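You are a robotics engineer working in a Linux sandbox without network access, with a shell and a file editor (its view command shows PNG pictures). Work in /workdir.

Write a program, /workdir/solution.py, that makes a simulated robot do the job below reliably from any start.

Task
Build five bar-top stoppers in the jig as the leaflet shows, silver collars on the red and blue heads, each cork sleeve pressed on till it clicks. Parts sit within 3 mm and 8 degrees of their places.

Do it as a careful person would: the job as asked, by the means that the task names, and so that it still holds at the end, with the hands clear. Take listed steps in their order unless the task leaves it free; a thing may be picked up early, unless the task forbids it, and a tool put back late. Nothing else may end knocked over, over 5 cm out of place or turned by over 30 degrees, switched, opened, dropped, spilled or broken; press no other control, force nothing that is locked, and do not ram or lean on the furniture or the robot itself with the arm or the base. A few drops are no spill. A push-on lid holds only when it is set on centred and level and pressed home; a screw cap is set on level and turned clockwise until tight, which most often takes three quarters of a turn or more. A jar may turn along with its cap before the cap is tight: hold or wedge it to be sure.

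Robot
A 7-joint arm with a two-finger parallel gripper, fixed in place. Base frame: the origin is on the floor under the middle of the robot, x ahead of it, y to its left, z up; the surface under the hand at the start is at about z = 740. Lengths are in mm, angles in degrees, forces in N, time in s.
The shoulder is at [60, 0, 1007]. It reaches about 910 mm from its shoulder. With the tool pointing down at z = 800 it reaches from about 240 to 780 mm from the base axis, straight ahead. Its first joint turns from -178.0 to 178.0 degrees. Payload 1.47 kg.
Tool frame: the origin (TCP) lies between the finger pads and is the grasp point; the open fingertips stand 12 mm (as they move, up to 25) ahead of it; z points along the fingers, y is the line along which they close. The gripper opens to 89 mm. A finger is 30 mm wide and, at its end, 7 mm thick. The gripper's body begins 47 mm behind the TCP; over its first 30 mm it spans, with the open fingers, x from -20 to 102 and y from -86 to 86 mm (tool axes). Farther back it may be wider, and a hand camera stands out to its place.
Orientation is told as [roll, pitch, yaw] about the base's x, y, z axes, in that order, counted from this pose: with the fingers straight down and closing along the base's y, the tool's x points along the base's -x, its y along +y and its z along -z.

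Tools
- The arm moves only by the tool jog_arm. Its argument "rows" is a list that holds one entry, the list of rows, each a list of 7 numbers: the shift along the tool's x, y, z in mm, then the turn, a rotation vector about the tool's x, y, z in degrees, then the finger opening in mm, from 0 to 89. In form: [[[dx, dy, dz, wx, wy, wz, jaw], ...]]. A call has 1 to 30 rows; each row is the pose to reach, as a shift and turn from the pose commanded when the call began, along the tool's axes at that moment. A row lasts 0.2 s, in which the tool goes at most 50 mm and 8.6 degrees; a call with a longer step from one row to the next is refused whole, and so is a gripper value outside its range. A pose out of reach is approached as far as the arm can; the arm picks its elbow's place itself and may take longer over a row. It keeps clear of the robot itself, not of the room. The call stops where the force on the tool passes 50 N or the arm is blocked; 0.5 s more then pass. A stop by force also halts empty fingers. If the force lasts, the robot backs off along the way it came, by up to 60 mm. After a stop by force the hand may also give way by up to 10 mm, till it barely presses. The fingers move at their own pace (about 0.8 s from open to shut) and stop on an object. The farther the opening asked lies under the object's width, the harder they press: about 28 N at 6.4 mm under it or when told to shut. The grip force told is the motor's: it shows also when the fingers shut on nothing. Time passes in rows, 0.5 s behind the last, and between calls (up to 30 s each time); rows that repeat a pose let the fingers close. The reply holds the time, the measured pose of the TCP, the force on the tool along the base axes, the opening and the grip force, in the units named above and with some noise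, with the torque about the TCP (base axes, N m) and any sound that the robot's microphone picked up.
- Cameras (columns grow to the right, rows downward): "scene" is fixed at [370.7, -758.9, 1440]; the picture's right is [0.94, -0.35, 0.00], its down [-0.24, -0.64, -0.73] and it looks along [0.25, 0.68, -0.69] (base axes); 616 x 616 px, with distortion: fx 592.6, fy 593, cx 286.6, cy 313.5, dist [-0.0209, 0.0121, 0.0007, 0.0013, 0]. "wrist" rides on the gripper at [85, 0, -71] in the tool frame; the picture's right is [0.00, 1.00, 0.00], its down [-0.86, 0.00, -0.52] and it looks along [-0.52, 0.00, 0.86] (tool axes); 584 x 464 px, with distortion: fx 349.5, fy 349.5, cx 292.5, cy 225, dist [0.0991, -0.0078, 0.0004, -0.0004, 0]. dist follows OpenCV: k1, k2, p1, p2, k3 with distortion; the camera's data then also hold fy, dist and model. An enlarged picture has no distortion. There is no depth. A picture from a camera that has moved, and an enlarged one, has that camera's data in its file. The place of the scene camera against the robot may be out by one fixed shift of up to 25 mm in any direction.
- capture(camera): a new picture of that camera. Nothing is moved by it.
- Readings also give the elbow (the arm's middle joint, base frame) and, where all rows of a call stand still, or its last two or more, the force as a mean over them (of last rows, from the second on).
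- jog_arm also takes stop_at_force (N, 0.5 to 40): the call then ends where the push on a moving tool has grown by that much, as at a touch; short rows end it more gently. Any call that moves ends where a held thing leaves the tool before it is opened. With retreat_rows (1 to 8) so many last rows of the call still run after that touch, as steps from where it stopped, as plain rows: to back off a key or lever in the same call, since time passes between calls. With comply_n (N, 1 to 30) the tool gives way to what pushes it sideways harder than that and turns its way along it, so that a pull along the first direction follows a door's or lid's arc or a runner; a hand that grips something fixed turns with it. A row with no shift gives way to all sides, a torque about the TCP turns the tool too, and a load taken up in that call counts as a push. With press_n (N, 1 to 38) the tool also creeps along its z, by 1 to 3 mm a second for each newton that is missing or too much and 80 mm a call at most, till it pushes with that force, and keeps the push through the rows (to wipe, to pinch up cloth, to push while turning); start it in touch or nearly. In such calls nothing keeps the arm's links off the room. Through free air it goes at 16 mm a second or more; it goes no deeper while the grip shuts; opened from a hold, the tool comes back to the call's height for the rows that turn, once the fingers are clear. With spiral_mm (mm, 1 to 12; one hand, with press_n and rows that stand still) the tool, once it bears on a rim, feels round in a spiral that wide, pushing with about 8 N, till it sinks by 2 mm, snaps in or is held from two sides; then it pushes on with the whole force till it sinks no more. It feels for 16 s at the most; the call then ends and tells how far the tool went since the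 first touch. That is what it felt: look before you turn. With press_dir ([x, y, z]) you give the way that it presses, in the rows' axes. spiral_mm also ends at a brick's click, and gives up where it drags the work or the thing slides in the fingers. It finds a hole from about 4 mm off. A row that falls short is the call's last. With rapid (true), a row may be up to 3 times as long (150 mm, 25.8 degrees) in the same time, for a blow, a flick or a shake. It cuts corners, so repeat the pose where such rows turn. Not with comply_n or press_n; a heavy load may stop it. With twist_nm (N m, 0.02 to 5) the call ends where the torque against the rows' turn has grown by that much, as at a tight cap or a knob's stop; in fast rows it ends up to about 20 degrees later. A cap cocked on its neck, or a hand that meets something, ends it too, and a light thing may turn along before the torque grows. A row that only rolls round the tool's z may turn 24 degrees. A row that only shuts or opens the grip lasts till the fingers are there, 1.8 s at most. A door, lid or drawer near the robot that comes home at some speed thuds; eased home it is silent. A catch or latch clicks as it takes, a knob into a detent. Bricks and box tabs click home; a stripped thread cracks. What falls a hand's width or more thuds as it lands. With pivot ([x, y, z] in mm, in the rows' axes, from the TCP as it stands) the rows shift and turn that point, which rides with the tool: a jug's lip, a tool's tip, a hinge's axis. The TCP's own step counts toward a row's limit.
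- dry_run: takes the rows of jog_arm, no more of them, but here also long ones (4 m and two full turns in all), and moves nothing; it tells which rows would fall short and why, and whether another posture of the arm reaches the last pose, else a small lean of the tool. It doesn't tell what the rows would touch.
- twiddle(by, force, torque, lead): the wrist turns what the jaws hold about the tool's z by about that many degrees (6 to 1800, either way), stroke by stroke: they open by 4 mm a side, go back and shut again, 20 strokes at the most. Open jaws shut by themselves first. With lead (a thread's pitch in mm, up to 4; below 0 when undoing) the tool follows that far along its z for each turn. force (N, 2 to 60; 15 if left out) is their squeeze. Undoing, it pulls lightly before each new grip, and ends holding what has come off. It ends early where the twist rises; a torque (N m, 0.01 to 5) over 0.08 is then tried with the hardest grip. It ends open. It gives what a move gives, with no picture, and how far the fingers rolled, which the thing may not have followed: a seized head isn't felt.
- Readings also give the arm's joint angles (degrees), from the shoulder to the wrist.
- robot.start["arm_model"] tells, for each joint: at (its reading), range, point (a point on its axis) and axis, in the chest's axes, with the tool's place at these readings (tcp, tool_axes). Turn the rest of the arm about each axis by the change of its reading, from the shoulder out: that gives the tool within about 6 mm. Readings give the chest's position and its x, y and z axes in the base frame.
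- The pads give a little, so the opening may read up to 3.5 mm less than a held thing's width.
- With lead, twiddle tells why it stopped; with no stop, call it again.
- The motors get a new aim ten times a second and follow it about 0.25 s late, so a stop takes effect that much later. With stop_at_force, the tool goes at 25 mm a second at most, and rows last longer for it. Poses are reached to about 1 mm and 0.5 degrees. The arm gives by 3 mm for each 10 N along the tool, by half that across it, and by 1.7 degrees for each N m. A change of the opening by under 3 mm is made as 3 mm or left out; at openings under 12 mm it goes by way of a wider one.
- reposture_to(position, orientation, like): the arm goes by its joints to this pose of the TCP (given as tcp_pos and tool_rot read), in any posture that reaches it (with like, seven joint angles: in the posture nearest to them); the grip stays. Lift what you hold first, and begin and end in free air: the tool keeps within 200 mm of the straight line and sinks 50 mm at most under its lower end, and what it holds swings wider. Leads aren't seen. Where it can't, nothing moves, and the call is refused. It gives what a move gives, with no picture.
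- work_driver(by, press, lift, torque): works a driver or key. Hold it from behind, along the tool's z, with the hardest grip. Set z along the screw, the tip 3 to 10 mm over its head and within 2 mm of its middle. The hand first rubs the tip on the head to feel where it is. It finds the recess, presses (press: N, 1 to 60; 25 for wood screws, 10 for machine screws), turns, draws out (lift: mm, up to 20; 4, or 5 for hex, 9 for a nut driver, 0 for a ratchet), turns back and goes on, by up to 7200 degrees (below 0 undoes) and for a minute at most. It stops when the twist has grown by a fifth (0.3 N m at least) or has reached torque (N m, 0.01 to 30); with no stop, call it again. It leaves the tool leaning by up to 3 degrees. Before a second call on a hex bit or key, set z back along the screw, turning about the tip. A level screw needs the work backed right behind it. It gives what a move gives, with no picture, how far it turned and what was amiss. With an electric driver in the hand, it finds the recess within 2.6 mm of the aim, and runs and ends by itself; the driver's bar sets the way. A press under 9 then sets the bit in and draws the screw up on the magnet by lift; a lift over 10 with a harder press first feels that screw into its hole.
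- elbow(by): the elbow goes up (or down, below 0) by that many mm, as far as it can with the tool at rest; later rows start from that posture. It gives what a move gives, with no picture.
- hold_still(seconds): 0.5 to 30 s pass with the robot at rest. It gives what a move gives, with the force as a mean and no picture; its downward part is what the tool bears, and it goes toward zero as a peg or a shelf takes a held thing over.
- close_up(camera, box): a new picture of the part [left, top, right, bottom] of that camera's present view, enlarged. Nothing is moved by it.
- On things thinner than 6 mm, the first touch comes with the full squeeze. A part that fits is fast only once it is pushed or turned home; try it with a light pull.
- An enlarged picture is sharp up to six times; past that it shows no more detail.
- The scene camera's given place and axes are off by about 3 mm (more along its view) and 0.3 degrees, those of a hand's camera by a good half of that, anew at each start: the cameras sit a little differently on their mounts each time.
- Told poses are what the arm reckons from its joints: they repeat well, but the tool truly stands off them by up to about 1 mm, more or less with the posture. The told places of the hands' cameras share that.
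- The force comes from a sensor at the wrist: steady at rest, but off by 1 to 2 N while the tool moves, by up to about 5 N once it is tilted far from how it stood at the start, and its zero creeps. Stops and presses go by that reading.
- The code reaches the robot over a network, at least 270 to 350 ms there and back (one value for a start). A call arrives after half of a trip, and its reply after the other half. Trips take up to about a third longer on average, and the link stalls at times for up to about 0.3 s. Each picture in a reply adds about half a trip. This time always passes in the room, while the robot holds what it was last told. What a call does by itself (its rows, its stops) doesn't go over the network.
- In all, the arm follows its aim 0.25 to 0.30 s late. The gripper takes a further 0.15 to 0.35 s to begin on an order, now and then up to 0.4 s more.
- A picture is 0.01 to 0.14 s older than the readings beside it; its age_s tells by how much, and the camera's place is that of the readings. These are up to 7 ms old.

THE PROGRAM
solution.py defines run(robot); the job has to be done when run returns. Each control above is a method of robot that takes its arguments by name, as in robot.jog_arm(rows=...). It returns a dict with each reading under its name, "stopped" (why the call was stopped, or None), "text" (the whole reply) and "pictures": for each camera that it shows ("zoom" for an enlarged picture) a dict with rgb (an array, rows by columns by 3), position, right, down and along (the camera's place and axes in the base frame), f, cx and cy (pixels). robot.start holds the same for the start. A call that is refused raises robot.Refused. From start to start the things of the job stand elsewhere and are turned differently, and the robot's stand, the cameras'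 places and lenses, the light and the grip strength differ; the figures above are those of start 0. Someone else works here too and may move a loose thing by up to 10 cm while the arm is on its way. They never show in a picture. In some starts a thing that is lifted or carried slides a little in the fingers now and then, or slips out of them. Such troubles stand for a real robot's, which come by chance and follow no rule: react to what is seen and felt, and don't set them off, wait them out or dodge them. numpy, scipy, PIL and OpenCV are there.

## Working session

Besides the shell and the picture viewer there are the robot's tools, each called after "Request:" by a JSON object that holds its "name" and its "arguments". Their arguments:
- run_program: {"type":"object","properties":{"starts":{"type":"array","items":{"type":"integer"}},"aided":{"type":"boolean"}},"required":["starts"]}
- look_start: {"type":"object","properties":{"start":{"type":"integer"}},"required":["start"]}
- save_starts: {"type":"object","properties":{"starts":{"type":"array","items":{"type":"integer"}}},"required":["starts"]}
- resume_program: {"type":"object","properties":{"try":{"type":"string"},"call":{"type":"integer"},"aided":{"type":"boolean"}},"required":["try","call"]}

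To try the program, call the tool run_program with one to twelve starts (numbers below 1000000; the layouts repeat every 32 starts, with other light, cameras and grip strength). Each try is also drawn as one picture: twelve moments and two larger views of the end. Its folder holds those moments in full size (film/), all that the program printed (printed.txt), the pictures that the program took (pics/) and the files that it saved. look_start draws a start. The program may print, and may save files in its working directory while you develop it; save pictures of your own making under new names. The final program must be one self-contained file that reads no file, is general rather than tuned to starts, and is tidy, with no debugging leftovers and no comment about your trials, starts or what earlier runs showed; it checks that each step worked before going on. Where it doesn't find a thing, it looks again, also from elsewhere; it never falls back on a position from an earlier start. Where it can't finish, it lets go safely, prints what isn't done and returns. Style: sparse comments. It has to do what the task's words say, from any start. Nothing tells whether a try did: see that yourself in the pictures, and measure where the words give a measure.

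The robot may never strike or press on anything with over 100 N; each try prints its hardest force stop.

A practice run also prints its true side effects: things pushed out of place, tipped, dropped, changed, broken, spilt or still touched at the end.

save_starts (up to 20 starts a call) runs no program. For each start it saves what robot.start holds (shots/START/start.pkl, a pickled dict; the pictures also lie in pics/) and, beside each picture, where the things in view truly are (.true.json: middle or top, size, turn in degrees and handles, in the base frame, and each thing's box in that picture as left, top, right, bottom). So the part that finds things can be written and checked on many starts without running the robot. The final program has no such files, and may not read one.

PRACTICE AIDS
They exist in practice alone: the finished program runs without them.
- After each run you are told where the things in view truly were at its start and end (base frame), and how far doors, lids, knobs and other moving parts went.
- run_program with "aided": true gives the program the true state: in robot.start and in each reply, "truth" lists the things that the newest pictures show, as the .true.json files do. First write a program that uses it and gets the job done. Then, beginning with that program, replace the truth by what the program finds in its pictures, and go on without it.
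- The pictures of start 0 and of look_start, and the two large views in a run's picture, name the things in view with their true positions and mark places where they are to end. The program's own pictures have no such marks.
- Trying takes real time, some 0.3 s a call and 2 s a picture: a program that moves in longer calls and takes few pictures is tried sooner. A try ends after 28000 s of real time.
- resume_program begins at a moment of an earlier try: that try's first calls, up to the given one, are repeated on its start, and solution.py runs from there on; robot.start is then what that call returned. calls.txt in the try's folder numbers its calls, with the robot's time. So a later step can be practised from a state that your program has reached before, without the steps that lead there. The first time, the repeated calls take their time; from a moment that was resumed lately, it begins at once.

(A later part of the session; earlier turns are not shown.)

```bash
cd /workdir && cat src/p2_arm.py
```

```text
def attitude(yaw, tilt=0.):
    """The hand with its camera toward yaw, the fingertips swung by tilt toward the camera's side."""
    return turn([0, 0, yaw + 180]) @ turn([0, tilt, 0]) @ TOOL_DOWN


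def azimuth(point):
    return bearing(point - SHOULDER)


def facing(rot):
    """The yaw of that attitude."""
    return bearing(np.cross(UP, rot[:, 1]))


def reachable(tcp, rot):
    arm = tcp - 247 * rot[:, 2] - SHOULDER
    along = arm @ rot[:, 2]
    stretch = np.hypot(np.linalg.norm(arm - along * rot[:, 2]) - 76, along)
    return 270 < stretch < 638


class Lost(Exception):
    """The held part has left the fingers."""


class Arm:
    def __init__(self, robot):
        self.robot = robot
        self.mount, self.width, self.clicked = np.zeros(6), None, False
        self.read(robot.start)
        self.aim, self.aim_rot, self.jaw = self.pos, self.rot, 89.
        self.start_view, self.start_pose = View(robot.start['pictures']['wrist']), (self.pos, self.rot)

    def read(self, reply):
        self.pos = np.array(reply['tcp_pos'], float)
        self.rot = Rotation.from_euler('xyz', reply['tool_rot'], degrees=True).as_matrix() @ TOOL_DOWN
        self.opening, self.force = reply['opening'], np.array(reply['force'], float)
        self.clicked |= any(sound in str(reply.get('heard')) for sound in ('click', 'snap'))
        self.stopped = reply['stopped']

    def row(self, pos, rot):
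        rotation = Rotation.from_matrix(self.aim_rot.T @ rot).as_rotvec(degrees=True)
        return [*((pos - self.aim) @ self.aim_rot).tolist(), *rotation.tolist(), float(self.jaw)]

    def go(self, pos=None, rot=None, jaw=None, step=36., rest=1, **options):
        """A straight move. Returns whether it ran to its end; raises Lost if the held part is gone."""
        pos = self.aim if pos is None else np.array(pos, float)
        rot = self.aim_rot if rot is None else rot
        self.jaw = self.jaw if jaw is None else jaw
        start, start_rot = self.aim, self.aim_rot
        rotation = Rotation.from_matrix(rot @ start_rot.T).as_rotvec(degrees=True)
        count = int(np.ceil(max(np.linalg.norm(pos - start) / step, np.linalg.norm(rotation) / 7.5, 1)))
        shares = np.ones(count) if options or count < 2 else np.r_[0.4, np.ones(count - 1), 0.4]
        shares = np.r_[np.cumsum(shares) / shares.sum(), np.ones(rest)]
        for first in range(0, len(shares), 30):
            poses = [(start + s * (pos - start), turn(s * rotation) @ start_rot) for s in shares[first:first + 30]]
            self.read(self.robot.jog_arm(rows=[[self.row(*pose) for pose in poses]], **options))
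            self.settle(*poses[-1])
            if self.width is not None and (self.opening < self.width - 4.5 or 'left the tool' in str(self.stopped)):
                self.width = None
                raise Lost
            if self.stopped:
                break
        return not self.stopped

    def settle(self, pos, rot):
        """Keeps the record of the commanded pose true to the readings."""
        slip = Rotation.from_matrix(self.rot @ rot.T).as_rotvec(degrees=True)
        share = 1 if self.stopped or np.linalg.norm(self.pos - pos) > 1.5 or np.linalg.norm(slip) > 0.8 else 0.4
        self.aim, self.aim_rot = pos + share * (self.pos - pos), turn(share * slip) @ rot

    def feel(self, pos, force, step=4.):
        """A slow move that ends at a touch. Returns whether it got through untouched."""
        return self.go(pos, step=step, rest=1, stop_at_force=force)

    def press(self, force, **options):
        """Pushes straight down with that force."""
        self.go(rest=9, press_n=float(np.clip(force, 1, 38)), press_dir=(-UP @ self.aim_rot).tolist(), **options)

    def ease(self, idle):
        """Takes the load off step by step; idle is what the force reads in free air."""
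        for force in (28, 21, 14, 8, 2, 2):
            if self.force[2] > max(idle + force, 1) + (4 if force > 2 else 1.5):
                self.press(idle + force, comply_n=1.5)

    def set_jaw(self, jaw):
        self.go(jaw=jaw, rest=2)

    def unwind(self, pos, rot):
        """Goes there in the posture with the elbow up and the wrist in the middle of its range."""
        orientation = Rotation.from_matrix(rot @ TOOL_DOWN).as_euler('xyz', degrees=True).tolist()
        try:
            self.read(self.robot.reposture_to(position=pos.tolist(), orientation=orientation,
                                              like=[float(azimuth(pos)), 0, 0, 105, 0, 55, 0]))
            self.settle(pos, rot)
        except self.robot.Refused:
            self.go(pos, rot)

    def view(self, picture):
        told = np.array([picture['right'], picture['down'], picture['along']], float)
        pos, rot = self.start_pose
        now = told.T @ self.start_view.axes @ rot
        tcp = np.array(picture['position'], float) - now @ rot.T @ (self.start_view.eye - pos)
        return View(picture, self.mount, (tcp, now, self.opening))

    def look(self):
        return self.view(self.robot.capture(camera='wrist')['pictures']['wrist'])

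    def zoom(self, points, radius):
        """An enlarged picture of everything within radius of the points."""
        pos, rot = self.start_pose
        points = pos + (np.array(points) - self.pos) @ self.rot @ rot.T
        pixels, size = self.start_view.project(points), self.start_view.size
        margins = radius * np.array([[self.start_view.scale(point)] for point in points])
        low, high = (pixels - margins).min(0), (pixels + margins).max(0)
        half = size / 2 * min(((high - low) / size).max(), 1)
        centre = np.clip((low + high) / 2, half, size - half)
        box = np.round(np.r_[centre - half, centre + half]).astype(int).tolist()
        return self.view(self.robot.close_up(camera='wrist', box=box)['pictures']['zoom'])
```

```bash
cd /workdir && sed -n 1,420p src/p3_job.py
```

```text
STEPS = ('head', 'collar', 'sleeve')
HEAD_COLOURS = ('black', 'red', 'white', 'blue', 'green')
SILVER_ON = ('red', 'blue')
PITCH, PLATE, TRAY = 58., 14., 4.
# Heights above the nest's floor: where each part comes to rest, and where it first meets its seat.
SEAT = {'head': 0., 'collar': 18., 'sleeve': 26.}
ENTRY = {'head': 6., 'collar': 44., 'sleeve': 44.}
# How far above its seat a part may stop and still count as entered.
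SLACK = {'head': 1., 'collar': 8., 'sleeve': 8.}
WIDTH = {'head': 9., 'collar': 26., 'sleeve': 20.}
# Height of the grip on a standing part and how far below that the fingers may reach; its height on a lying part.
GRIP = {'head': (31., 11.), 'collar': (4., 2.9), 'sleeve': (14., 7.)}
SIDE_GRIP = {'head': 37., 'collar': 15., 'sleeve': 20.}
# How far a part may lean when it is set down and still come to stand.
LEAN = {'head': 35, 'collar': 55, 'sleeve': 26}
# Arcs to look down from: bearings either side of the jig, and the distance from the shoulder.
SWEEPS = (((44, 22, 0, -22, -44), 555.), ((66, 33, 11, -11, -33, -66), 450.), ((55, 33, 11, -11, -33, -55), 600.))
CRUISE = 80.
OPEN = 89.
LEVEL = freedom([[2, 0, 0], [0, 2, 0]])
SHIFTS = freedom(np.diag([3, 3, 2]))


class Stuck(Exception):
    """A step can't be done."""


def tint(rgb, grey):
    """Redness, blueness and lightness against the jig's grey plate."""
    c = np.log((rgb + 4) / (grey + 4))
    return np.stack([c[..., 0] - c[..., 1], c[..., 2] - c[..., 1], c.max(-1)], -1)


def colour_tests(kind, rgb, grey):
    red, blue, light = np.moveaxis(tint(rgb, grey), -1, 0)
    neutral = (np.abs(red) < 0.16) & (np.abs(blue) < 0.2)
    return {'head': {'red': red > 0.45, 'green': (red < -0.25) & (blue < -0.1), 'blue': (red < -0.1) & (blue > 0.25),
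                     'white': neutral & (light > 0.55), 'black': neutral & (light < 0.25)},
            'collar': {'gold': (blue < -0.45) & (red > 0.05), 'silver': neutral & (light > -0.1)},
            'sleeve': {'cork': (blue < -0.2) & (blue > -0.55) & (red > 0.09) & (red < 0.35)}}[kind]


def colour_of(kind, samples, grey):
    """The colour that most of the samples have, among those in which that kind comes."""
    tests = colour_tests(kind, samples, grey)
    name = max(tests, key=lambda n: tests[n].mean())
    return name if tests[name].mean() > 0.6 else None


def swing(a, b):
    """The least rotation that takes direction a to b."""
    return turn(unit(np.cross(a, b)) * angle(a, b))


def lowest(rot, opening):
    """How far the lowest finger corner is below the TCP."""
    return -min(rot[2] @ [x, y, tip_length(opening)] for x in (-15, 15) for y in (-opening / 2 - 7, opening / 2 + 7))


def any_way(part):
    """The freedom of a part that may lie in any pose."""
    return np.r_[SHIFTS, freedom(turns=12 * part.frame.T[:2])]


def all_poses(kind, *rings):
    """The part upright, upside down, and leaning all round; a ring is a lean and the step between its bearings."""
    axes = [UP, -UP] + [turn(lean * heading(yaw)) @ UP for lean, step in rings for yaw in range(0, 360, step)]
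    return [Part(kind, np.zeros(3), axis) for axis in axes if kind != 'collar' or axis[2] > -0.1]


@dataclass(eq=False)
class Nest:
    pos: np.ndarray
    colour: str
    stack: list
    clicked: bool = False

    @property
    def ring(self):
        return Part('nest', self.pos)

    @property
    def step(self):
        """What is to be done here next, or None."""
        return (*STEPS, None if self.clicked else 'click')[len(self.stack)]

    def needs(self, kind):
        return {'head': self.colour, 'collar': 'silver' if self.colour in SILVER_ON else 'gold', 'sleeve': 'cork'}[kind]

    def seat(self, kind):
        """Where the part belongs: in the nest, or on the stem as it stands."""
        base = self.stack[0].pos if self.stack and kind != 'head' else self.pos
        return Part(kind, [*base[:2], self.pos[2] + SEAT[kind]], colour=self.needs(kind))


class Bench:
    """What is known of the jig and the loose parts."""

    def __init__(self, scene):
        self.table = 740.
        self.centre = scene.meet(scene.centre, UP * self.table)
        self.back = heading(azimuth(self.centre))
        self.nests, self.loose, self.overview = [], [], []
        self.grey = None

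    @property
    def along(self):
        return np.cross(self.back, UP)

    def behind(self, point):
        return (point - self.centre) @ self.back

    def find_jig(self, views):
        """Five rings in a row; returns their places."""
        rings = []
        for view in views:
            for ring in strongest(view.scan([Part('nest', UP * (self.table + PLATE))]), 20):
                rings.append(fit([view], ring, SHIFTS, spans=(2, 1.2, 0.8)))
        places = np.array([ring.pos for ring in strongest(rings, 20) if ring.support > 0.55]).reshape(-1, 3)
        best, least = None, 5.
        for a in places:
            for b in places:
                if abs(flat(b - a) - 4 * PITCH) < 12:
                    row = np.linspace(a, b, 5)
                    miss = flat(row[:, None] - places).min(1).max()
                    if miss < least:
                        best, least = row, miss
        return best

    def set_jig(self, row):
        self.centre = row.mean(0)
        self.back = unit(np.cross(row[-1] - row[0], UP))
        self.back *= np.sign(self.back @ (self.centre - SHOULDER))

    def read_marks(self, row, views):
        """Gives each nest the colour of the mark beside it."""
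        def median(place, offsets):
            points = place + offsets
            seen = [v.rgb_at(points) for v in views
                    if v.shows(points).all() and not Part('nest', place).hides(points, v.eye).any()]
            return np.median(np.concatenate(seen), 0) if seen else np.full(3, np.nan)

        patch = np.array([a * self.along + b * self.back for a in (-6, 0, 6) for b in (-1.5, 0, 1.5)])
        self.grey = np.nanmedian([median(place, patch) for place in row], 0)
        typical = {'black': (0, 0, -0.5), 'red': (1.2, 0, 0.6), 'white': (0, -0.05, 1.1), 'blue': (-0.45, 0.55, 0.4),
                   'green': (-0.8, -0.5, 0.3)}
        readings = []
        for side in (-1, 1):
            marks = tint(np.array([median(place, patch + side * 30 * self.back) for place in row]), self.grey)
            cost = np.nan_to_num(np.linalg.norm(marks[:, None] - [typical[c] for c in HEAD_COLOURS], axis=2), nan=1.)
            order = linear_sum_assignment(cost)[1]
            readings.append((cost[np.arange(5), order].sum(), order.tolist()))
        cost, order = min(readings)
        if cost < 3:
            self.nests = [Nest(place, HEAD_COLOURS[k], []) for place, k in zip(row, order)]

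    def built(self, near=None):
        parts = [part for nest in self.nests for part in [nest.ring] + nest.stack]
        return [part for part in parts if near is None or flat(part.middle - near) < 75]

    def on_plate(self, points):
        return (np.abs((points - self.centre) @ self.along) < 146) & (np.abs(self.behind(points) + 3) < 32)

    def standing(self, part):
        """Whether the part stands upright on the bench or in a tray."""
        return part.upright and -8 < part.pos[2] - self.table < 12 and not self.on_plate(part.pos)

    def clash(self, part):
        """The share of the part that would lie inside the bench, the jig or what stands in it."""
        points = part.filling
        inside = points[:, 2] < self.table + PLATE * self.on_plate(points) - 1.5
        for other in self.built(part.middle):
            inside |= other.holds(points)
        return inside.mean()

    def colour(self, part, views):
        samples = np.concatenate([view.colours(part, self.built(part.middle)) for view in views])
        return colour_of(part.kind, samples, self.grey)

    def identify(self, view, guess, least):
        """The fitted part with its colour, or None if the picture doesn't bear it out that well."""
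        others = self.built(guess.middle)
        part = view.match(guess, 7, SHIFTS if guess.upright else any_way(guess), others)
        if part.support > least and view.share_shown(part, others) > 0.55:
            part.colour = self.colour(part, [view])
            return part if part.colour else None

    def update(self, view):
        """Brings the list of standing parts up to date with a picture."""
        poses = [Part(kind, UP * (self.table + (0 if kind == 'collar' else TRAY))) for kind in STEPS]
        scanned = view.scan(poses, 0.4)
        found = [self.identify(view, guess, 0.6)
                 for kind in STEPS for guess in strongest([g for g in scanned if g.kind == kind], 8)]
        found += [self.identify(view, part, 0.53) for part in self.loose if view.shows(part.middle[None])[0]]
        found = strongest([part for part in found if part and self.standing(part)], 15)
        rim = np.array([heading(a) * 25 for a in range(0, 360, 45)])
        self.loose = found + [part for part in self.loose
                              if not (self.standing(part) and view.shows(part.middle + rim).all())
                              and all(flat(part.middle - new.middle) > 15 for new in found)]

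    def suspects(self, views, kind, colour):
        """Guesses at where such a part may lie toppled, leaning or on top of something, the best first."""
        poses = [pose.resting(self.table + TRAY) for pose in all_poses(kind, (30, 45), (60, 30), (90, 15))]
        poses += [pose.resting(self.table + z) for pose in all_poses(kind, (25, 60)) for z in (20, 45)]
        known = [part for part in self.built() + self.loose if (part.kind, part.colour) == (kind, colour)]
        found = []
        for view in views:
            guesses = view.scan(poses, 0.42, lambda rgb: colour_tests(kind, rgb, self.grey)[colour])
            kept = []
            for guess in sorted(guesses, key=lambda g: -g.support)[:900]:
                ray = unit(guess.middle - view.eye)
                if (len(kept) < 30 and sum(flat(guess.middle - other.middle) < 15 for other in kept) < 5
                        and all(np.linalg.norm(np.cross(part.middle - view.eye, ray)) > 14 for part in known)
                        and self.colour(guess, [view]) == colour):
                    kept.append(guess)
            found += [part for guess in kept if (part := self.identify(view, guess, 0.62))]
        return strongest([part for part in found if part.colour == colour and part.middle[2] > self.table - 10], 25)

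    def resolve(self, views, guess):
        """The part, in whatever pose, that best explains pictures taken of that place from several sides."""
        poses = all_poses(guess.kind, (22, 45), (45, 30), (68, 24), (90, 20), (114, 24), (145, 40))
        guesses = [found for z in (14, 38, 62) for found in
                   sift(views, [pose.centred(np.r_[guess.middle[:2], self.table + z]) for pose in poses], 30, 13)]
        guesses = [g for g in sorted(guesses, key=lambda g: -g.support)[:300]
                   if self.clash(g) < 0.2 and self.colour(g, views) == guess.colour]
        others, parts = self.built(guess.middle), []
        for part in strongest(guesses, 5, 30)[:12]:
            parts.append(fit(views, part, any_way(part), others, (2.5, 2, 1.5, 1.2, 0.9, 0.6)))
        parts += [part.pointed(-part.axis) for part in strongest(parts, 5)[:1] if part.kind == 'sleeve']
        parts = [fit(views, part, any_way(part), others) for part in parts]
        parts = [part for part in parts if part.support > 0.62 and self.clash(part) < 0.06
                 and np.mean([view.share_shown(part, others) for view in views]) > 0.5
                 and self.colour(part, views) == guess.colour]
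        if parts:
            part = replace(max(parts, key=lambda part: part.support), colour=guess.colour)
            return part.pointed(UP) if angle(part.axis, UP) < 4 else part

    def candidates(self, kind, colour, near):
        """Such loose parts: any that has fallen first, then the nearest; doubtful ones last."""
        return sorted((part for part in self.loose if (part.kind, part.colour) == (kind, colour)), key=lambda part:
                      flat(part.middle - near) + 1500 * max(0.72 - part.support, 0) + 600 * self.standing(part))

    def missing(self, kind, colour):
        """Whether fewer such loose parts are known than the nests still need."""
        needed = sum(len(nest.stack) <= STEPS.index(kind) and nest.needs(kind) == colour for nest in self.nests)
        return len(self.candidates(kind, colour, self.centre)) < needed

    def forget(self, part):
        self.loose = [other for other in self.loose if flat(other.middle - part.middle) > 12]

    def settled(self, view, part):
        """Refits a standing part on the bench or a tray's floor, since its size tells its depth only roughly."""
        rise = self.table + TRAY * (part.pos[2] > self.table + 2.5) - part.pos[2]
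        ray = unit(part.middle - view.eye)
        return fit([view], part.moved(ray * rise / ray[2]), LEVEL) if abs(rise + 0.5) < 2.2 else part

    def obstacles(self, but=None):
        """Points on everything known to stand on the bench."""
        points = [np.array([self.centre + a * self.along + b * self.back - UP * z
                            for a in np.arange(-148, 149, 4.) for b in (-37, -20, 0, 15, 31) for z in (0, 6, 12)])]
        circle = np.array([heading(a) for a in range(0, 360, 20)])
        for part in self.loose + self.built():
            if part is not but:
                rims = np.concatenate([circle * r + UP * z for r, z in part.shape.profile]) @ part.frame.T + part.pos
                points += [rims - UP * drop for drop in range(0, int(part.shape.height), 8)]
        return np.concatenate(points)

    def crowding(self, tcp, rot, opening, points):
        """A cost for how near the hand comes to the points, to the bench, and to what stands behind the jig."""
        near = (points[flat(points - tcp) < 260] - tcp) @ rot
        boxes = np.concatenate([hand_boxes(opening), [[[70, -18, -105], [116, 18, -62]], [[-45, -55, -260], [45, 55, -80]]]])
        gaps = np.linalg.norm(np.maximum(np.maximum(boxes[:, :1] - near, near - boxes[:, 1:]), 0), axis=2)
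        corners = tcp + np.array([[98, 0, -63], [116, 0, -62], [0, -55, -47], [0, 55, -47]]) @ rot.T
        wall = np.clip((self.behind(corners) - [90, 110, 150, 150]) * 1.9, 24, 118)
        return 3 * max(6 - gaps.min(initial=99), 0) ** 2 + max((self.table + wall - corners[:, 2]).max(), 0)

    def free_spots(self):
        """Bare places in front of the jig, each with a cost."""
        disc = np.array([[x, y, 0] for x in range(-44, 45, 2) for y in range(-44, 45, 2) if np.hypot(x, y) < 45])
        points, spots = self.obstacles(), []
        for front in (90, 115, 140):
            for side in range(-150, 151, 30):
                spot = self.centre - UP * PLATE - front * self.back + side * self.along
                shares = [view.edgy(spot + disc).mean() for view in self.overview if view.shows(spot + disc).all()]
                room = flat(points - spot).min()
                spots.append((400 * min(shares, default=0.2) + max(55 - room, 0) + (abs(side) + front) / 60, spot))
        return sorted(spots, key=lambda entry: entry[0])[:10]


def clutter(view, part, tcp, rot, opening):
    """The share of the fingers' landing places that shows edges of other things."""
    grid = np.array([[x, side * y, tip_length(opening)] for x in np.arange(-17, 18, 1.) for side in (-1, 1)
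                     for y in np.arange(part.shape.radius + 2, opening / 2 + 10, 1.)])
    points = grid @ rot.T + tcp
    points[:, 2] = part.span[0]
    outline = cv2.convexHull(np.round(view.model(part, masked=False)[1]).astype(np.int32))
    own = cv2.fillConvexPoly(np.zeros(view.rgb.shape[:2], np.uint8), outline, 1)
    own = cv2.dilate(own, np.ones((9, 9), np.uint8))
    u, v = np.clip(np.round(view.project(points)), 0, view.size - 1).astype(int).T
    return np.mean(view.edgy(points) & (own[v, u] == 0))


@dataclass
class Grip:
    """A pose of the hand, its opening, and the way along which it draws back."""
    cost: float
    tcp: np.ndarray
    rot: np.ndarray
    opening: float
    way: np.ndarray


def top_grips(part):
    """Ways to take a part from its upper end."""
    (height, room), width = GRIP[part.kind], WIDTH[part.kind]
    part = part.pointed(part.axis * np.sign(part.axis[2]))
    for turned in range(-90, 91, 10):
        for tilt in np.arange(0, 36, 2.5):
            rot = swing(UP, part.axis) @ attitude(azimuth(part.pos) + turned, tilt)
            offset = min(0.3 * tilt, 6) if part.kind == 'head' else -min(0.4 * tilt, 9)
            depth = (room - min(15 + offset, 18) * np.sin(np.radians(tilt))) / np.cos(np.radians(tilt))
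            tcp = part.pos + part.axis * height - rot @ [offset, 0, tip_length(width) - depth]
            for spare in (14, 7):
                if tcp[2] - lowest(rot, width + spare) > part.span[0] + 0.3:
                    cost = abs(turned) / 30 + angle(-rot[:, 2], UP) / 2 + (14 - spare) / 2
                    yield Grip(cost, tcp, rot, width + spare, part.axis)


def side_grips(part):
    """Ways to take a lying part across its axis, best with its top toward the camera so that it can be swung up."""
    width, flipped = WIDTH[part.kind], part.pointed(-part.axis)
    for part, way in ((part, 1), (flipped, 1) if part.kind == 'collar' else (part, -1)):
        ahead = way * part.axis
        slope = 90 - angle(ahead, UP)
        for tilt in range(-15, 36, 5):
            for roll in range(-25, 26, 5):
                rot = turn(roll * part.axis) @ attitude(bearing(ahead), tilt)
                tcp = part.pos + part.axis * SIDE_GRIP[part.kind] - rot[:, 2] * tip_length(width)
                for spare in (14, 7):
                    depth = min((tcp[2] - lowest(rot, width + spare) - part.span[0] - 1.2) / -rot[2, 2], 8)
                    if depth > 1.5:
                        cost = abs(tilt - slope + 12) / 3 + abs(roll) / 3 + (14 - spare) / 2 + 15 * (way < 0)
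                        yield Grip(cost, tcp + depth * rot[:, 2], rot, width + spare, -rot[:, 2])


class Job:
    def __init__(self, robot):
        self.arm = Arm(robot)
        self.bench = Bench(View(robot.start['pictures']['scene']))
        self.held = self.bias = None
        self.slid = self.astray = False
        self.failed = []

    # Moving about

    def rise(self, height):
        """Lifts the fingertips, and what they hold, to that height above the bench."""
        arm = self.arm
        low = arm.aim[2] - lowest(arm.aim_rot, arm.opening)
        if self.held:
            low = min(low, self.held.placed(arm.aim, arm.aim_rot).span[0])
        if low < self.bench.table + height - 4:
            arm.go(arm.aim + UP * (self.bench.table + height - low), step=15, rest=0)

    def cruise(self, pos, rot, jaw=None):
        """Goes there over the parts, and keeps in front of what stands behind the jig."""
        arm, bench = self.arm, self.bench
        self.rise(CRUISE)
        far = flat(pos - arm.aim) > 60
        if far and bench.behind(arm.aim) > 80:
            arm.go(arm.aim - bench.back * (bench.behind(arm.aim) - 70), rest=0)
        if abs(wrap(facing(rot) - azimuth(pos)) - wrap(facing(arm.aim_rot) - azimuth(arm.aim))) > 125:
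            middle = (pos + arm.aim) / 2
            middle -= bench.back * max(bench.behind(middle) - 70, 0)
            arm.go(*self.over(middle, lift=25), rest=0)
        if far and bench.behind(pos) > 80:
            arm.go(pos - bench.back * (bench.behind(pos) - 70), rot, jaw, rest=0)
        if not arm.go(pos, rot, jaw, rest=2):
            raise Stuck(f'the arm was stopped on its way ({arm.stopped})')

    def over(self, point, yaw=None, tilt=0., lift=0.):
        """A pose with the fingertips at cruising height over the point, tilted as far as need be."""
        yaw = azimuth(point) if yaw is None else yaw
        tilt = max(tilt, np.clip((self.bench.behind(point) - 40) / 4, 0, 20))
        for tilt in np.arange(tilt, 41, 2.5):
            rot = attitude(yaw, tilt)
            tcp = point - 25 * rot[:, 2]
            tcp[2] = self.bench.table + CRUISE + lift + lowest(rot, 25)
            if reachable(tcp, rot):
                return tcp, rot
        raise Stuck('a place is out of reach')

    # Finding things

    def survey(self, offsets, radius):
        """Pictures from straight above, along an arc over the bench."""
        arm, bench = self.arm, self.bench
        middle = azimuth(bench.centre)
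        side = 1 if wrap(azimuth(arm.pos) - middle) > 0 else -1
        if arm.pos[2] < bench.table + 200:
            inward = max(bench.behind(arm.aim), 0) * bench.back
            self.cruise(np.r_[(arm.aim - inward)[:2], bench.table + 220], arm.aim_rot, OPEN)
        for offset in offsets:
            yaw = middle + side * offset
            arm.unwind(SHOULDER * [1, 1, 0] + radius * heading(yaw) + UP * (bench.table + 300), attitude(yaw, 31))
            yield arm.look()

    def calibrate(self, row):
        """Looks at the rings from several sides, and solves for their places and the camera's mount."""
        bench, sights, views = self.bench, [], []
        for turned, tilt in ((-60, 10), (0, 30), (60, 10), (0, 0)):
            self.cruise(*self.over(bench.centre, bearing(bench.back) + turned, tilt, lift=15), OPEN)
            view = self.arm.look()
            views.append(view)
            for k, place in enumerate(row):
                ring = view.match(Part('nest', place), 7, freedom(np.diag([3, 3, 3])))
                if ring.support > 0.6 and view.share_shown(ring) > 0.55:
                    sights.append((view, k, view.axes @ (ring.middle - view.eye)))
```

```bash
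cd /workdir && sed -n 421,900p src/p3_job.py
```

```text
        if len(sights) < 8:
            return

        def places(x):
            return x[6:9] + np.outer(np.arange(5) - 2, x[9:12])

        def misses(x):
            out = [x[:3] / 2, x[3:6] / 0.3, [x[11] / 0.05]]
            for view, k, seen in sights:
                miss = turn(x[3:6]).T @ (view.axes @ (places(x)[k] + 3 * UP - view.eye) - x[:3]) - seen
                deep = miss @ unit(seen)
                out += [(miss - deep * unit(seen)) / 0.2, [deep / 1.5]]
            return np.concatenate(out)

        x = least_squares(misses, np.r_[np.zeros(6), bench.centre, (row[4] - row[0]) / 4], loss='soft_l1').x
        bench.set_jig(places(x))
        bench.read_marks(places(x), [View(view.picture, x[:6], view.hand) for view in views])
        if bench.nests:
            self.arm.mount, bench.table = x[:6], bench.centre[2] - PLATE

    def set_up(self):
        bench, views = self.bench, []
        for sweep in SWEEPS:
            views += self.survey(*sweep)
            row = bench.find_jig(views)
            if row is not None:
                bench.set_jig(row)
                self.calibrate(row)
            if bench.nests:
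                bench.overview = [View(view.picture, self.arm.mount, view.hand) for view in views]
                for view in bench.overview:
                    bench.update(view)
                return
        raise Stuck('the jig and its colour marks were not found')

    def leads(self, kind, colour, near):
        """Parts and guesses worth a closer look; goes over the bench again when those known run out."""
        bench = self.bench
        for sweep in (None, *SWEEPS):
            if sweep:
                bench.overview = list(self.survey(*sweep))
                for view in bench.overview:
                    bench.update(view)
                if bench.missing(kind, colour):
                    yield from bench.suspects(bench.overview, kind, colour)[:4]
            if sweep is SWEEPS[-1] or not (self.astray and bench.missing(kind, colour)):
                for _ in range(4):
                    yield from bench.candidates(kind, colour, near)[:1]

    def plain(self, part):
        """Whether one picture is enough to take the part by."""
        return self.bench.standing(part) and all(flat(grip.tcp - part.middle) > 20 for grip in self.failed)

    def locate(self, kind, colour, near):
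        """Stops over such a part, and returns it with the picture in which it was just seen."""
        bench = self.bench
        for guess in self.leads(kind, colour, near):
            listed = guess in bench.loose
            try:
                self.cruise(*self.over(guess.middle), OPEN)
            except Stuck:
                bench.forget(guess)
                continue
            if listed and bench.standing(guess):
                view = self.arm.look()
                bench.update(view)
                parts = [part for part in bench.candidates(kind, colour, near) if flat(part.pos - guess.pos) < 14]
                if parts and parts[0].support > 0.68 and self.plain(parts[0]):
                    return parts[0], view
                if not parts and not bench.missing(kind, colour):
                    continue
            views = self.look_round(guess.middle)
            bench.loose = [part for part in bench.loose if part.kind != kind or flat(part.middle - guess.middle) > 14]
            if part := bench.resolve(views, guess):
                bench.forget(part)
                bench.loose.append(part)
                return part, views[-1]
        raise Stuck(f'no {colour} {kind} was found within reach')

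    def look_round(self, place):
        views, column = [], [np.r_[place[:2], self.bench.table + z] for z in (10, 55)]
        for turned in (-55, 55, 0):
            with suppress(Stuck):
                self.cruise(*self.over(place, azimuth(place) + turned, 8, lift=15), OPEN)
                views.append(self.arm.zoom(column, 48))
        return views or [self.arm.look()]

    def inspect(self, nest, expected):
        """Sets the nest's record by what stands in it; looks twice if that is less than expected."""
        bench = self.bench
        for turned in (0, 35):
            self.cruise(*self.over(nest.pos, bearing(bench.back) + turned), OPEN)
            view = self.arm.zoom([nest.pos + 25 * UP], 42)
            stack = []
            for level in range(min(len(nest.stack), 2), -1, -1):
                goal, below = nest.seat(STEPS[level]), [nest.ring] + nest.stack[:level]
                part = view.match(goal, 4, LEVEL, below)
                ring = view.match(nest.ring, 3, LEVEL, below[1:] + [part])
                part.colour = colour_of(part.kind, view.colours(part, below), bench.grey)
                centre = ring.pos if ring.support > 0.55 else nest.pos
                if part.support > 0.62 and flat(part.pos - centre) < 1.8 and part.colour == goal.colour:
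                    stack = nest.stack[:level] + [part]
                    break
            if len(stack) >= expected:
                break
        nest.stack = stack
        nest.clicked &= len(stack) == 3

    # Handling

    def plan_grasp(self, part, view):
        """The best way to take the part, or None; ways that have failed count as worse."""
        bench, best, least = self.bench, None, 400.
        points = bench.obstacles(part)
        for grip in sorted(top_grips(part) if abs(part.axis[2]) > 0.72 else side_grips(part), key=lambda g: g.cost):
            tcp, rot = grip.tcp, grip.rot
            if grip.cost < least and reachable(tcp, rot) and reachable(tcp + UP * CRUISE, rot):
                cost = grip.cost + bench.crowding(tcp, rot, grip.opening, points)
                cost += sum(15 for old in self.failed if flat(old.tcp - tcp) < 12 and angle(old.rot[:, 1], rot[:, 1]) < 12)
                if part.kind != 'head' and cost < least:
                    cost += 300 * clutter(view, part, tcp, rot, grip.opening)
                if cost < least:
                    best, least = grip, cost
        return best

    def grasp(self, part, grip):
        """Takes the part; returns whether that worked."""
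        arm, bench = self.arm, self.bench
        tcp, rot, plain, width = grip.tcp, grip.rot, self.plain(part), WIDTH[part.kind]
        below = lowest(rot, grip.opening)
        back = grip.way * (part.span[1] + 10 + below - tcp[2]) / grip.way[2]
        self.cruise(np.r_[(tcp + back)[:2], max(bench.table + CRUISE + below, tcp[2] + back[2] + 5)], rot, grip.opening)
        if not arm.feel(tcp + back, 4, step=5):
            return False
        view = arm.zoom([part.middle], 38)
        seen = bench.settled(view, view.match(part, 9, SHIFTS)) if plain else view.match(part, 4, LEVEL)
        if seen.support < (0.65 if plain else 0.5):
            return False
        tcp = tcp + seen.middle - part.middle
        arm.go(tcp + back, rest=0)
        touched = not arm.feel(tcp, 3.5) and arm.pos[2] > tcp[2] + 1.5
        if not touched:
            arm.set_jaw(width - 8)
            view = arm.zoom([seen.middle], seen.shape.height / 2 + 24)
            seen = view.match(seen, 4, LEVEL if plain else np.r_[LEVEL, any_way(seen)[3:]])
        if touched or seen.support < 0.4 or not width - 4.5 < arm.opening < width + 1.5:
            arm.go(jaw=grip.opening, rest=2)
            arm.go(tcp + back, step=10)
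            return False
        bench.forget(part)
        self.held, self.slid, arm.width = seen.within(*view.hand[:2]), not plain, width
        if part.kind == 'collar' and not -70 < self.upright_tilt < 110:
            self.held = self.held.pointed(-self.held.axis)
        self.bias = np.clip(self.fit_held(view).middle - self.held.middle, -1.5, 1.5)
        if not plain and abs(part.axis[2]) > 0.72:
            arm.go(arm.aim + 12 * grip.way, step=4)
        return True

    def fit_held(self, view):
        """The held part in the tool's frame, as the picture has it."""
        tcp, rot, _ = view.hand
        part = self.held.placed(tcp, rot)
        x, y, z = rot.T
        free = freedom([3 * x, 0.6 * y, 3 * z], [5 * y, 0.5 * x])
        best = view.match(part, 3, free)
        if best.support < 0.75:
            tries = [view.match(part.moved(slide * z, turn(lean * y)), 9, free)
                     for lean in (-30, -15, 0, 15, 30) for slide in (-3, 3, 9)]
            best = max([best] + tries, key=lambda p: p.support)
        return best.within(tcp, rot)

    def follow_slide(self, view):
        seen = self.fit_held(view).moved(-self.bias)
        if seen.support < 0.45:
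            return
        shift = seen.middle - self.held.middle
        ray = unit(seen.middle - (view.eye - view.hand[0]) @ view.hand[1])
        across = shift - ray * (shift @ ray)
        if np.linalg.norm(across) > 0.7 or abs(shift @ ray) > 2 or angle(seen.axis, self.held.axis) > 3:
            self.held, self.slid = seen, True
        else:
            self.held = self.held.moved(across)

    @property
    def upright_tilt(self):
        """The hand's tilt at which the held part stands upright."""
        return np.degrees(np.arctan2(self.held.axis[0], -self.held.axis[2]))

    def let_go(self):
        self.arm.width, opening, self.held = None, WIDTH[self.held.kind] + 9, None
        self.arm.set_jaw(opening)

    def plan_put_down(self):
        """The hand's pose that stands the held part on a bare place, or else lays it there."""
        bench, held, plans = self.bench, self.held, []
        points, opening = bench.obstacles(), WIDTH[held.kind] + 9
        for cost, spot in bench.free_spots():
            for tilt in range(-15, 66, 5):
                lean = abs(wrap(tilt - self.upright_tilt))
                awkward = lean / 2 if lean < LEAN[held.kind] else 60 + abs(lean - 90) if abs(lean - 90) < 40 else np.inf
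                for turned in range(-60, 61, 20):
                    rot = attitude(azimuth(spot) + turned, tilt)
                    part = held.placed(np.zeros(3), rot)
                    tcp = spot - np.r_[part.middle[:2], part.span[0]]
                    if (awkward < np.inf and tcp[2] - lowest(rot, opening) > bench.table + 0.3
                            and reachable(tcp, rot) and reachable(tcp + UP * CRUISE, rot)):
                        plans.append((cost + awkward + abs(turned) / 20 + max(tilt - 50, 0) / 2, tcp, rot))
        best, least = None, np.inf
        for cost, tcp, rot in sorted(plans, key=lambda plan: plan[0]):
            if cost < least and (cost := cost + bench.crowding(tcp, rot, opening, points)) < least:
                best, least = (tcp, rot), cost
        return best

    def put_down(self):
        arm, bench = self.arm, self.bench
        self.rise(CRUISE)
        self.follow_slide(arm.zoom([self.held.placed(arm.pos, arm.rot).middle], 44))
        tcp, rot = self.plan_put_down() or (arm.aim - UP * (CRUISE + 10), arm.aim_rot)
        self.cruise(*self.over(tcp, facing(rot), lift=40))
        arm.go(tcp + UP * CRUISE, rot, step=20)
        arm.feel(tcp - 6 * UP, 3, step=4)
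        part = self.held.placed(arm.pos, arm.rot)
        self.let_go()
        arm.set_jaw(WIDTH[part.kind] + 24)
        self.rise(CRUISE + 20)
        axis = UP if angle(part.axis, UP) < LEAN[part.kind] + 5 else heading(bearing(part.axis))
        bench.loose.append(part.pointed(axis).resting(bench.table))

    def sight(self, nest):
        """Measures the held part and its seat in one picture; returns where its foot is to go."""
        arm = self.arm
        target = nest.stack[0] if nest.stack else nest.ring
        view = arm.zoom([self.held.placed(arm.pos, arm.rot).middle, target.middle], 34)
        self.follow_slide(view)
        others = [self.held.placed(*view.hand[:2])] + nest.stack[1:] + [nest.ring] * bool(nest.stack)
        seen = view.match(target, 3, freedom(np.diag([2, 2, 0.3])), others)
        goal = nest.seat(self.held.kind).pos
        if seen.support > 0.55 and flat(seen.pos - target.pos) < 2.5 and view.share_shown(seen, others) > 0.4:
            goal[:2] = seen.pos[:2]
        return goal

    def seat_pose(self, nest, goal):
        """The hand's pose with the held part upright and its foot at the goal, or None."""
        bench, plans = self.bench, []
        points = bench.obstacles()
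        points = points[flat(points - nest.pos) > 23]
        for turned in range(-90, 91, 15):
            rot = attitude(bearing(bench.back) + turned, self.upright_tilt)
            tcp = goal - rot @ self.held.pos
            if -15 < self.upright_tilt < 45 and reachable(tcp, rot) and reachable(tcp + 60 * UP, rot):
                plans.append((abs(turned) / 30 + bench.crowding(tcp, rot, WIDTH[self.held.kind] + 9, points), tcp, rot))
        return min(plans, key=lambda plan: plan[0])[1:] if plans else None

    def insert(self, nest):
        """Brings the held part down to its seat; returns whether it got there."""
        arm, bench, kind = self.arm, self.bench, self.held.kind
        goal = nest.seat(kind).pos
        for ahead, aside in ((0, 0), (0, 0), (-2, 0), (2, 0), (0, -2), (0, 2)):
            if not (pose := self.seat_pose(nest, goal)):
                return False
            self.cruise(pose[0] + UP * (bench.table + CRUISE - goal[2]), pose[1])
            goal = self.sight(nest)
            if not (pose := self.seat_pose(nest, goal + ahead * bench.back + aside * bench.along)):
                return False
            tcp, rot = pose
            arm.go(tcp + UP * (ENTRY[kind] - SEAT[kind] + 7), rot, step=15)
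            idle = arm.force[2]
            arm.feel(tcp - 2 * UP, 4, step=2)
            if arm.pos[2] - tcp[2] > SLACK[kind] or kind == 'head' and self.slid:
                arm.press(idle + 8, spiral_mm=2.5)
                arm.ease(idle)
            if arm.pos[2] - tcp[2] < SLACK[kind] + 1:
                if kind == 'sleeve':
                    self.press_home(idle, tcp[2] - 4)
                return True
        return False

    def press_home(self, idle, floor):
        """Presses harder and harder till the sleeve clicks or the hand has sunk to that floor."""
        arm = self.arm
        for force in (8, 15, 22, 30, 38):
            if not arm.clicked and arm.pos[2] > floor:
                arm.press(idle + force, comply_n=2)
        arm.ease(idle)

    def push_top(self, sleeve):
        """Presses on the sleeve's top with the shut fingertips."""
        arm = self.arm
        tcp, rot = self.over(sleeve.pos, bearing(self.bench.back))
        self.cruise(tcp, rot, 0)
        tcp[2] = sleeve.span[1] + lowest(rot, 0)
        idle = arm.force[2]
        if not arm.feel(tcp - 3 * UP, 4, step=2):
            self.press_home(idle, tcp[2] - 4)

    # The job

    def advance(self, nest):
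        """One try at the nest's next step."""
        arm, step = self.arm, nest.step
        arm.clicked = False
        if step == 'click':
            self.push_top(nest.stack[2])
        else:
            part, view = self.locate(step, nest.needs(step), nest.pos)
            self.astray = False
            if not (grip := self.plan_grasp(part, view)):
                raise Stuck('the fingers have no room to take it')
            if not self.grasp(part, grip):
                return self.failed.append(grip)
            if not self.insert(nest):
                return self.put_down()
            self.let_go()
        nest.clicked = arm.clicked
        self.inspect(nest, min(len(nest.stack) + 1, 3))
        self.astray = nest.step == step

    def inspect_all(self):
        for nest in self.bench.nests:
            self.inspect(nest, len(nest.stack))

    def build(self):
        """Works through the steps in order, always at a nest that lags, and looks the row over at the end."""
        nests, tries = self.bench.nests, Counter()

        def waiting():
            return [nest for nest in nests if nest.step and tries[nest, nest.step] < 10]

        while waiting():
            nest = min(waiting(), key=lambda n: -1 if n.step == 'click' else len(n.stack))
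            step = nest.step
            tries[nest, step] += 3 if step == 'click' else 1
            try:
                self.release()
                self.advance(nest)
            except Lost:
                self.held, self.astray = None, True
                self.inspect_all()
            except Stuck as trouble:
                print(f'The {step} of the {nest.colour} stopper: {trouble}.')
                tries[nest, step] += 3
            if not waiting():
                self.release()
                self.inspect_all()

    def release(self):
        if self.held:
            self.put_down()

    def withdraw(self):
        """Ends with an empty hand, well above the work."""
        arm, bench = self.arm, self.bench
        with suppress(Lost, Stuck):
            self.release()
        if self.held and arm.width:
            arm.width = None
            arm.feel(arm.aim - UP * (arm.aim[2] - bench.table), 3)
            self.let_go()
        self.held = None
        self.rise(CRUISE + 20)
        with suppress(Stuck):
            self.cruise(bench.centre - 60 * bench.back + 230 * UP, attitude(bearing(bench.back), 20), OPEN)


def run(robot):
    job = Job(robot)
    try:
        job.set_up()
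        job.build()
    except (Stuck, Lost, robot.Refused) as trouble:
        print(f'Stopped: {trouble}.')
    job.withdraw()
    left = [f'{nest.colour} stopper: {nest.step}' for nest in job.bench.nests if nest.step]
    if left or not job.bench.nests:
        print('Not done:', '; '.join(left) or 'all five stoppers')
    else:
        print('All five stoppers are built, and each sleeve clicked.')
```

```bash
cd /workdir && cat src/dev.py src/drop.py && cat tr.sh && cat anom.py && ls && ls tries 2>/dev/null | tail -20
```

```text
# ---- development trace ----
import sys
np.set_printoptions(precision=2, suppress=True, linewidth=220)
_N = [0]; _P = [0]
class _Spy:
    def __init__(s, r): s._r = r; s.start = r.start; s.Refused = r.Refused
    def __getattr__(s, name):
        def call(**kw):
            r = getattr(s._r, name)(**kw); _N[0] += 1
            if 'tcp_pos' in r:
                extra = {k: v for k, v in kw.items() if k not in ('rows', 'position', 'orientation', 'like', 'press_dir')}
                known = ('stopped', 'text', 't', 'tcp_pos', 'tool_rot', 'force', 'wrist_torque', 'opening', 'grip_force', 'joint angles', 'elbow', "joints allow a turn about the tool's z of", 'chest position', 'chest axes', 'truth', 'pictures')
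                _LOG.write(f"  [{_N[0]}] t{r['t']} {name[:4]} {extra or ''} p{r['tcp_pos']} r{r['tool_rot']} F{r['force']} o{r['opening']} g{r['grip_force']} j{np.round(r['joint angles']).astype(int).tolist()} {(r['stopped'] or '').replace('the force on the tool changed by as much as was asked', 'TOUCH').split('; the comm')[0][:150]} {({k: v for k, v in r.items() if k not in known and not k.startswith('stopped') and (k != 'mean force' or extra)}) or ''}\n")
            else:
                near = ''
                if name == 'close_up' and r.get('truth'):
                    T = r['truth']['things'] if isinstance(r['truth'], dict) else r['truth']
                    T = [t for t in T if t['name'].split()[-1] in STEPS and 'centre' in t]
                    if T:
                        t = min(T, key=lambda t: np.linalg.norm(np.array(t['centre']) - _P[0] + [0, 0, 20]))
                        near = f"true {t['name'].split()[-1]} {t['centre']} tilt {t.get('tilt')}"
                _LOG.write(f"  [{_N[0]}] {name} {r['text'][:150] if name == 'dry_run' else near}\n")
            if 'tcp_pos' in r: _P[0] = np.array(r['tcp_pos'])
            return r
        return call
def _show(x):
    if isinstance(x, Part): return f"<{x.kind} {x.colour} {x.pos} ax{x.axis} s{x.support:.2f}>"
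    if isinstance(x, Nest): return f"<nest {x.colour} {x.pos}>"
    if isinstance(x, View): return 'view'
    if isinstance(x, Grip): return f'<grip {x.cost:.1f} {x.tcp} {_show(x.rot)} {x.opening}>'
    if isinstance(x, np.ndarray) and x.shape == (3, 3): return f"<yaw {bearing(np.cross(UP, x[:, 1])):.0f} tilt {np.degrees(np.arcsin(x[2, 0])):.1f}>"
    if isinstance(x, (tuple, list)): return '(' + ', '.join(map(_show, x)) + ')'
    return str(x).replace('\n', '')
def _trace(name):
    f = getattr(Job, name, None)
    if f is None: return
    def g(self, *a, **k):
        try: r = f(self, *a, **k)
        except Exception as e:
            _LOG.write(f"{name} {_show(a)} !! {e!r}\n"); raise
        _LOG.write(f"{name} {_show(a)} -> {_show(r)}\n")
        if name in ('sight', 'grasp'): _LOG.write(f"held {_show(self.held)}\n")
        if name == 'search': _LOG.write(f"found {_show([p for p in self.bench.loose if p.kind == a[0]])}\n")
        if name == 'inspect': _LOG.write(f"stack {a[0].colour} {len(a[0].stack)} of {a[1]} {a[0].clicked}\n")
        if name == 'set_up': _LOG.write(f"mount {self.arm.mount} grey {self.bench.grey} table {self.bench.table:.2f} nests {_show(self.bench.nests)}\nloose {_show(self.bench.loose)}\n")
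        return r
    setattr(Job, name, g)
for _n in 'set_up locate plan_grasp grasp sight fit_held inspect insert push_top put_down plan_put_down'.split(): _trace(_n)
def _btrace(name):
    f = getattr(Bench, name)
    def g(self, *a, **k):
        import time; t = time.process_time(); r = f(self, *a, **k)
        _LOG.write(f"{name} {_show(a[1:])} -> {_show(r)} {time.process_time() - t:.0f}s\n"); return r
    setattr(Bench, name, g)
_btrace('suspects'); _btrace('resolve')
_LOG = sys.stdout
_match = View.match
def _m(self, part, *a, **k):
    r = _match(self, part, *a, **k)
    if part.kind != 'nest' and sys._getframe(1).f_code.co_name in ('grasp', 'sight', 'inspect'): _LOG.write(f"    match@{_N[0]} {_show(r)} d{r.pos - part.pos}\n")
    return r
View.match = _m
_run = run
def run(robot):
    global _LOG
    _LOG = open('trace.txt', 'w', buffering=1)
    _run(_Spy(robot))

_insert = Job.insert
_DROPPED = set()
def _drop_insert(self, nest):
    arm = self.arm
    if not hasattr(self, 'rng'): self.rng = np.random.default_rng(int(abs(arm.start_view.eye[0] * 1000 + arm.start_view.centre[0] * 77)) + SEED)
    key = nest.colour, self.held.kind
    pose = self.seat_pose(nest, nest.seat(self.held.kind).pos)
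    if pose and key not in _DROPPED and self.rng.random() < CHANCE[self.held.kind]:
        _DROPPED.add(key)
        u = self.rng.random()
        tcp, rot = pose
        jaw = WIDTH[self.held.kind] + 8
        self.rise(CRUISE); end = np.r_[tcp[:2], arm.aim[2]]
        f = self.rng.choice([0, 1, self.rng.uniform(0.1, 1)])
        place = arm.aim + f * (end - arm.aim) + np.r_[self.rng.normal(0, 4, 2), 0]
        if u < TILTED:
            place -= self.bench.back * max(self.bench.behind(place), 0)
            self.cruise(place, attitude(azimuth(place) + self.rng.uniform(-50, 50), self.rng.uniform(20, 50)))
            if f < 0.8: arm.go(arm.aim - 30 * UP)
        else:
            self.cruise(place, rot)
        arm.width = None
        arm.go(jaw=jaw, rest=5)
        _LOG.write(f"DROP {key} u{u:.2f} !! f{f:.1f} {'T' if u < TILTED else ''}\n")
        raise Lost
    return _insert(self, nest)
Job.insert = _drop_insert
SEED, TILTED = 1, 0.55
CHANCE = {'head': 0.3, 'collar': 0.25, 'sleeve': 0.45}
#!/bin/bash
# usage: tr.sh runNumber [sed range]
f=runs/$1/trace.txt; sed -n "${2:-1,9999}p" $f | sed -e 's/ j\[[^]]*\]//' -e 's/stopped in row [0-9]*: the force on the tool changed.\{0,16\}/TOUCH/' -e 's/stop_at_force/saf/' -e "s/'//g" -e 's/, /,/g' -e 's/  */ /g' | cut -c1-${3:-230}
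import sys, glob, re, numpy as np
def vec(s): return np.array([float(x) for x in s.split()])
for d in sorted(glob.glob(f'runs/{sys.argv[1]}*'), key=lambda d: int(d.split('start')[1])):
    L = open(d + '/trace.txt').read().split('\n'); out = []; call = 0; held = None; sights = 0; prev = ''
    for i, l in enumerate(L):
        m = re.match(r'  \[(\d+)\]', l)
        if m:
            call = m.group(1)
            st = re.search(r'stopped in row \d+: ([^{]*)', l)
            if st and not re.match('TOUCH|it sank|it snap', st.group(1)): out.append(f'@{call} STOP {st.group(1)[:70]}')
            h = re.search(r"'heard': '([^']*)'", l)
            if h and h.group(1) != 'snap': out.append(f'@{call} heard {h.group(1)}')
        elif l.startswith('held <'):
            m = re.match(r'held <(\w+) \w+ \[(.*?)\] ax\[(.*?)\] s(\S+)>', l); p, a = vec(m.group(2)), vec(m.group(3))
            if prev.startswith('grasp'): sights = 0
            else:
                sights += 1
                if sights > 1: out.append(f'@{call} resight {m.group(1)}')
                if np.linalg.norm(p - held[0]) > 1 or np.linalg.norm(a - held[1]) > .04: out.append(f'@{call} slide {m.group(1)} {np.round(p - held[0], 1)} {np.degrees(np.arcsin(np.cross(held[1], a)[1])):.0f}deg')
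            held = p, a
        elif l.startswith('fit_held') and float(re.search(r' s(\S+)>', l).group(1)) < 0.65: out.append(f'@{call} weak {l[19:32]} {l[-6:]}')
        elif l.startswith('resolve'): out.append(f"@{call} resolve {l.split()[1][2:]} {re.sub(r'  *', ' ', l.split('->')[1].split(']', 1)[-1]).strip()}")
        elif l.startswith('suspects'): out.append(f"@{call} suspects {l.count('<')} {l.split()[-1]}")
        elif '!!' in l or (re.match('grasp|insert', l) and re.search('-> (False|None)', l)) or re.match('push_top|put_down|search', l): out.append(f"@{call} {l.split()[0]} {re.sub(r'[<(]', '', ' '.join(l.split()[1:3]))} {l.split('!!' if '!!' in l else '->')[-1][:30]}")
        elif l.startswith('stack') and l.split()[2] != l.split()[4]: out.append(f'@{call} {l}')
        prev = l
    T = '\n'.join(L); g = re.findall(r' g(\d\d\.\d)', T)
    print(d[5:], f"grip {np.median([float(x) for x in g]) if g else 0:.0f} spirals {T.count('spiral_mm')} snaps {T.count('snap')} repos {T.count(' repo ')} |", '; '.join(out), '|', open(d + '/printed.txt').read().strip()[:200])
anom.py
ba.py
build.sh
dims.py
e.py
geo.py
lib0.py
mont.py
o.png
pic.py
pics
runs
shots
solution.py
src
src_v1
src_v2
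start0
t_b.py
t_col.py
t_f.py
t_g.py
t_r.py
t_r2.py
t_rel.py
t_s.py
t_scan.py
t_z.py
tmp
tools.py
tr.sh
```

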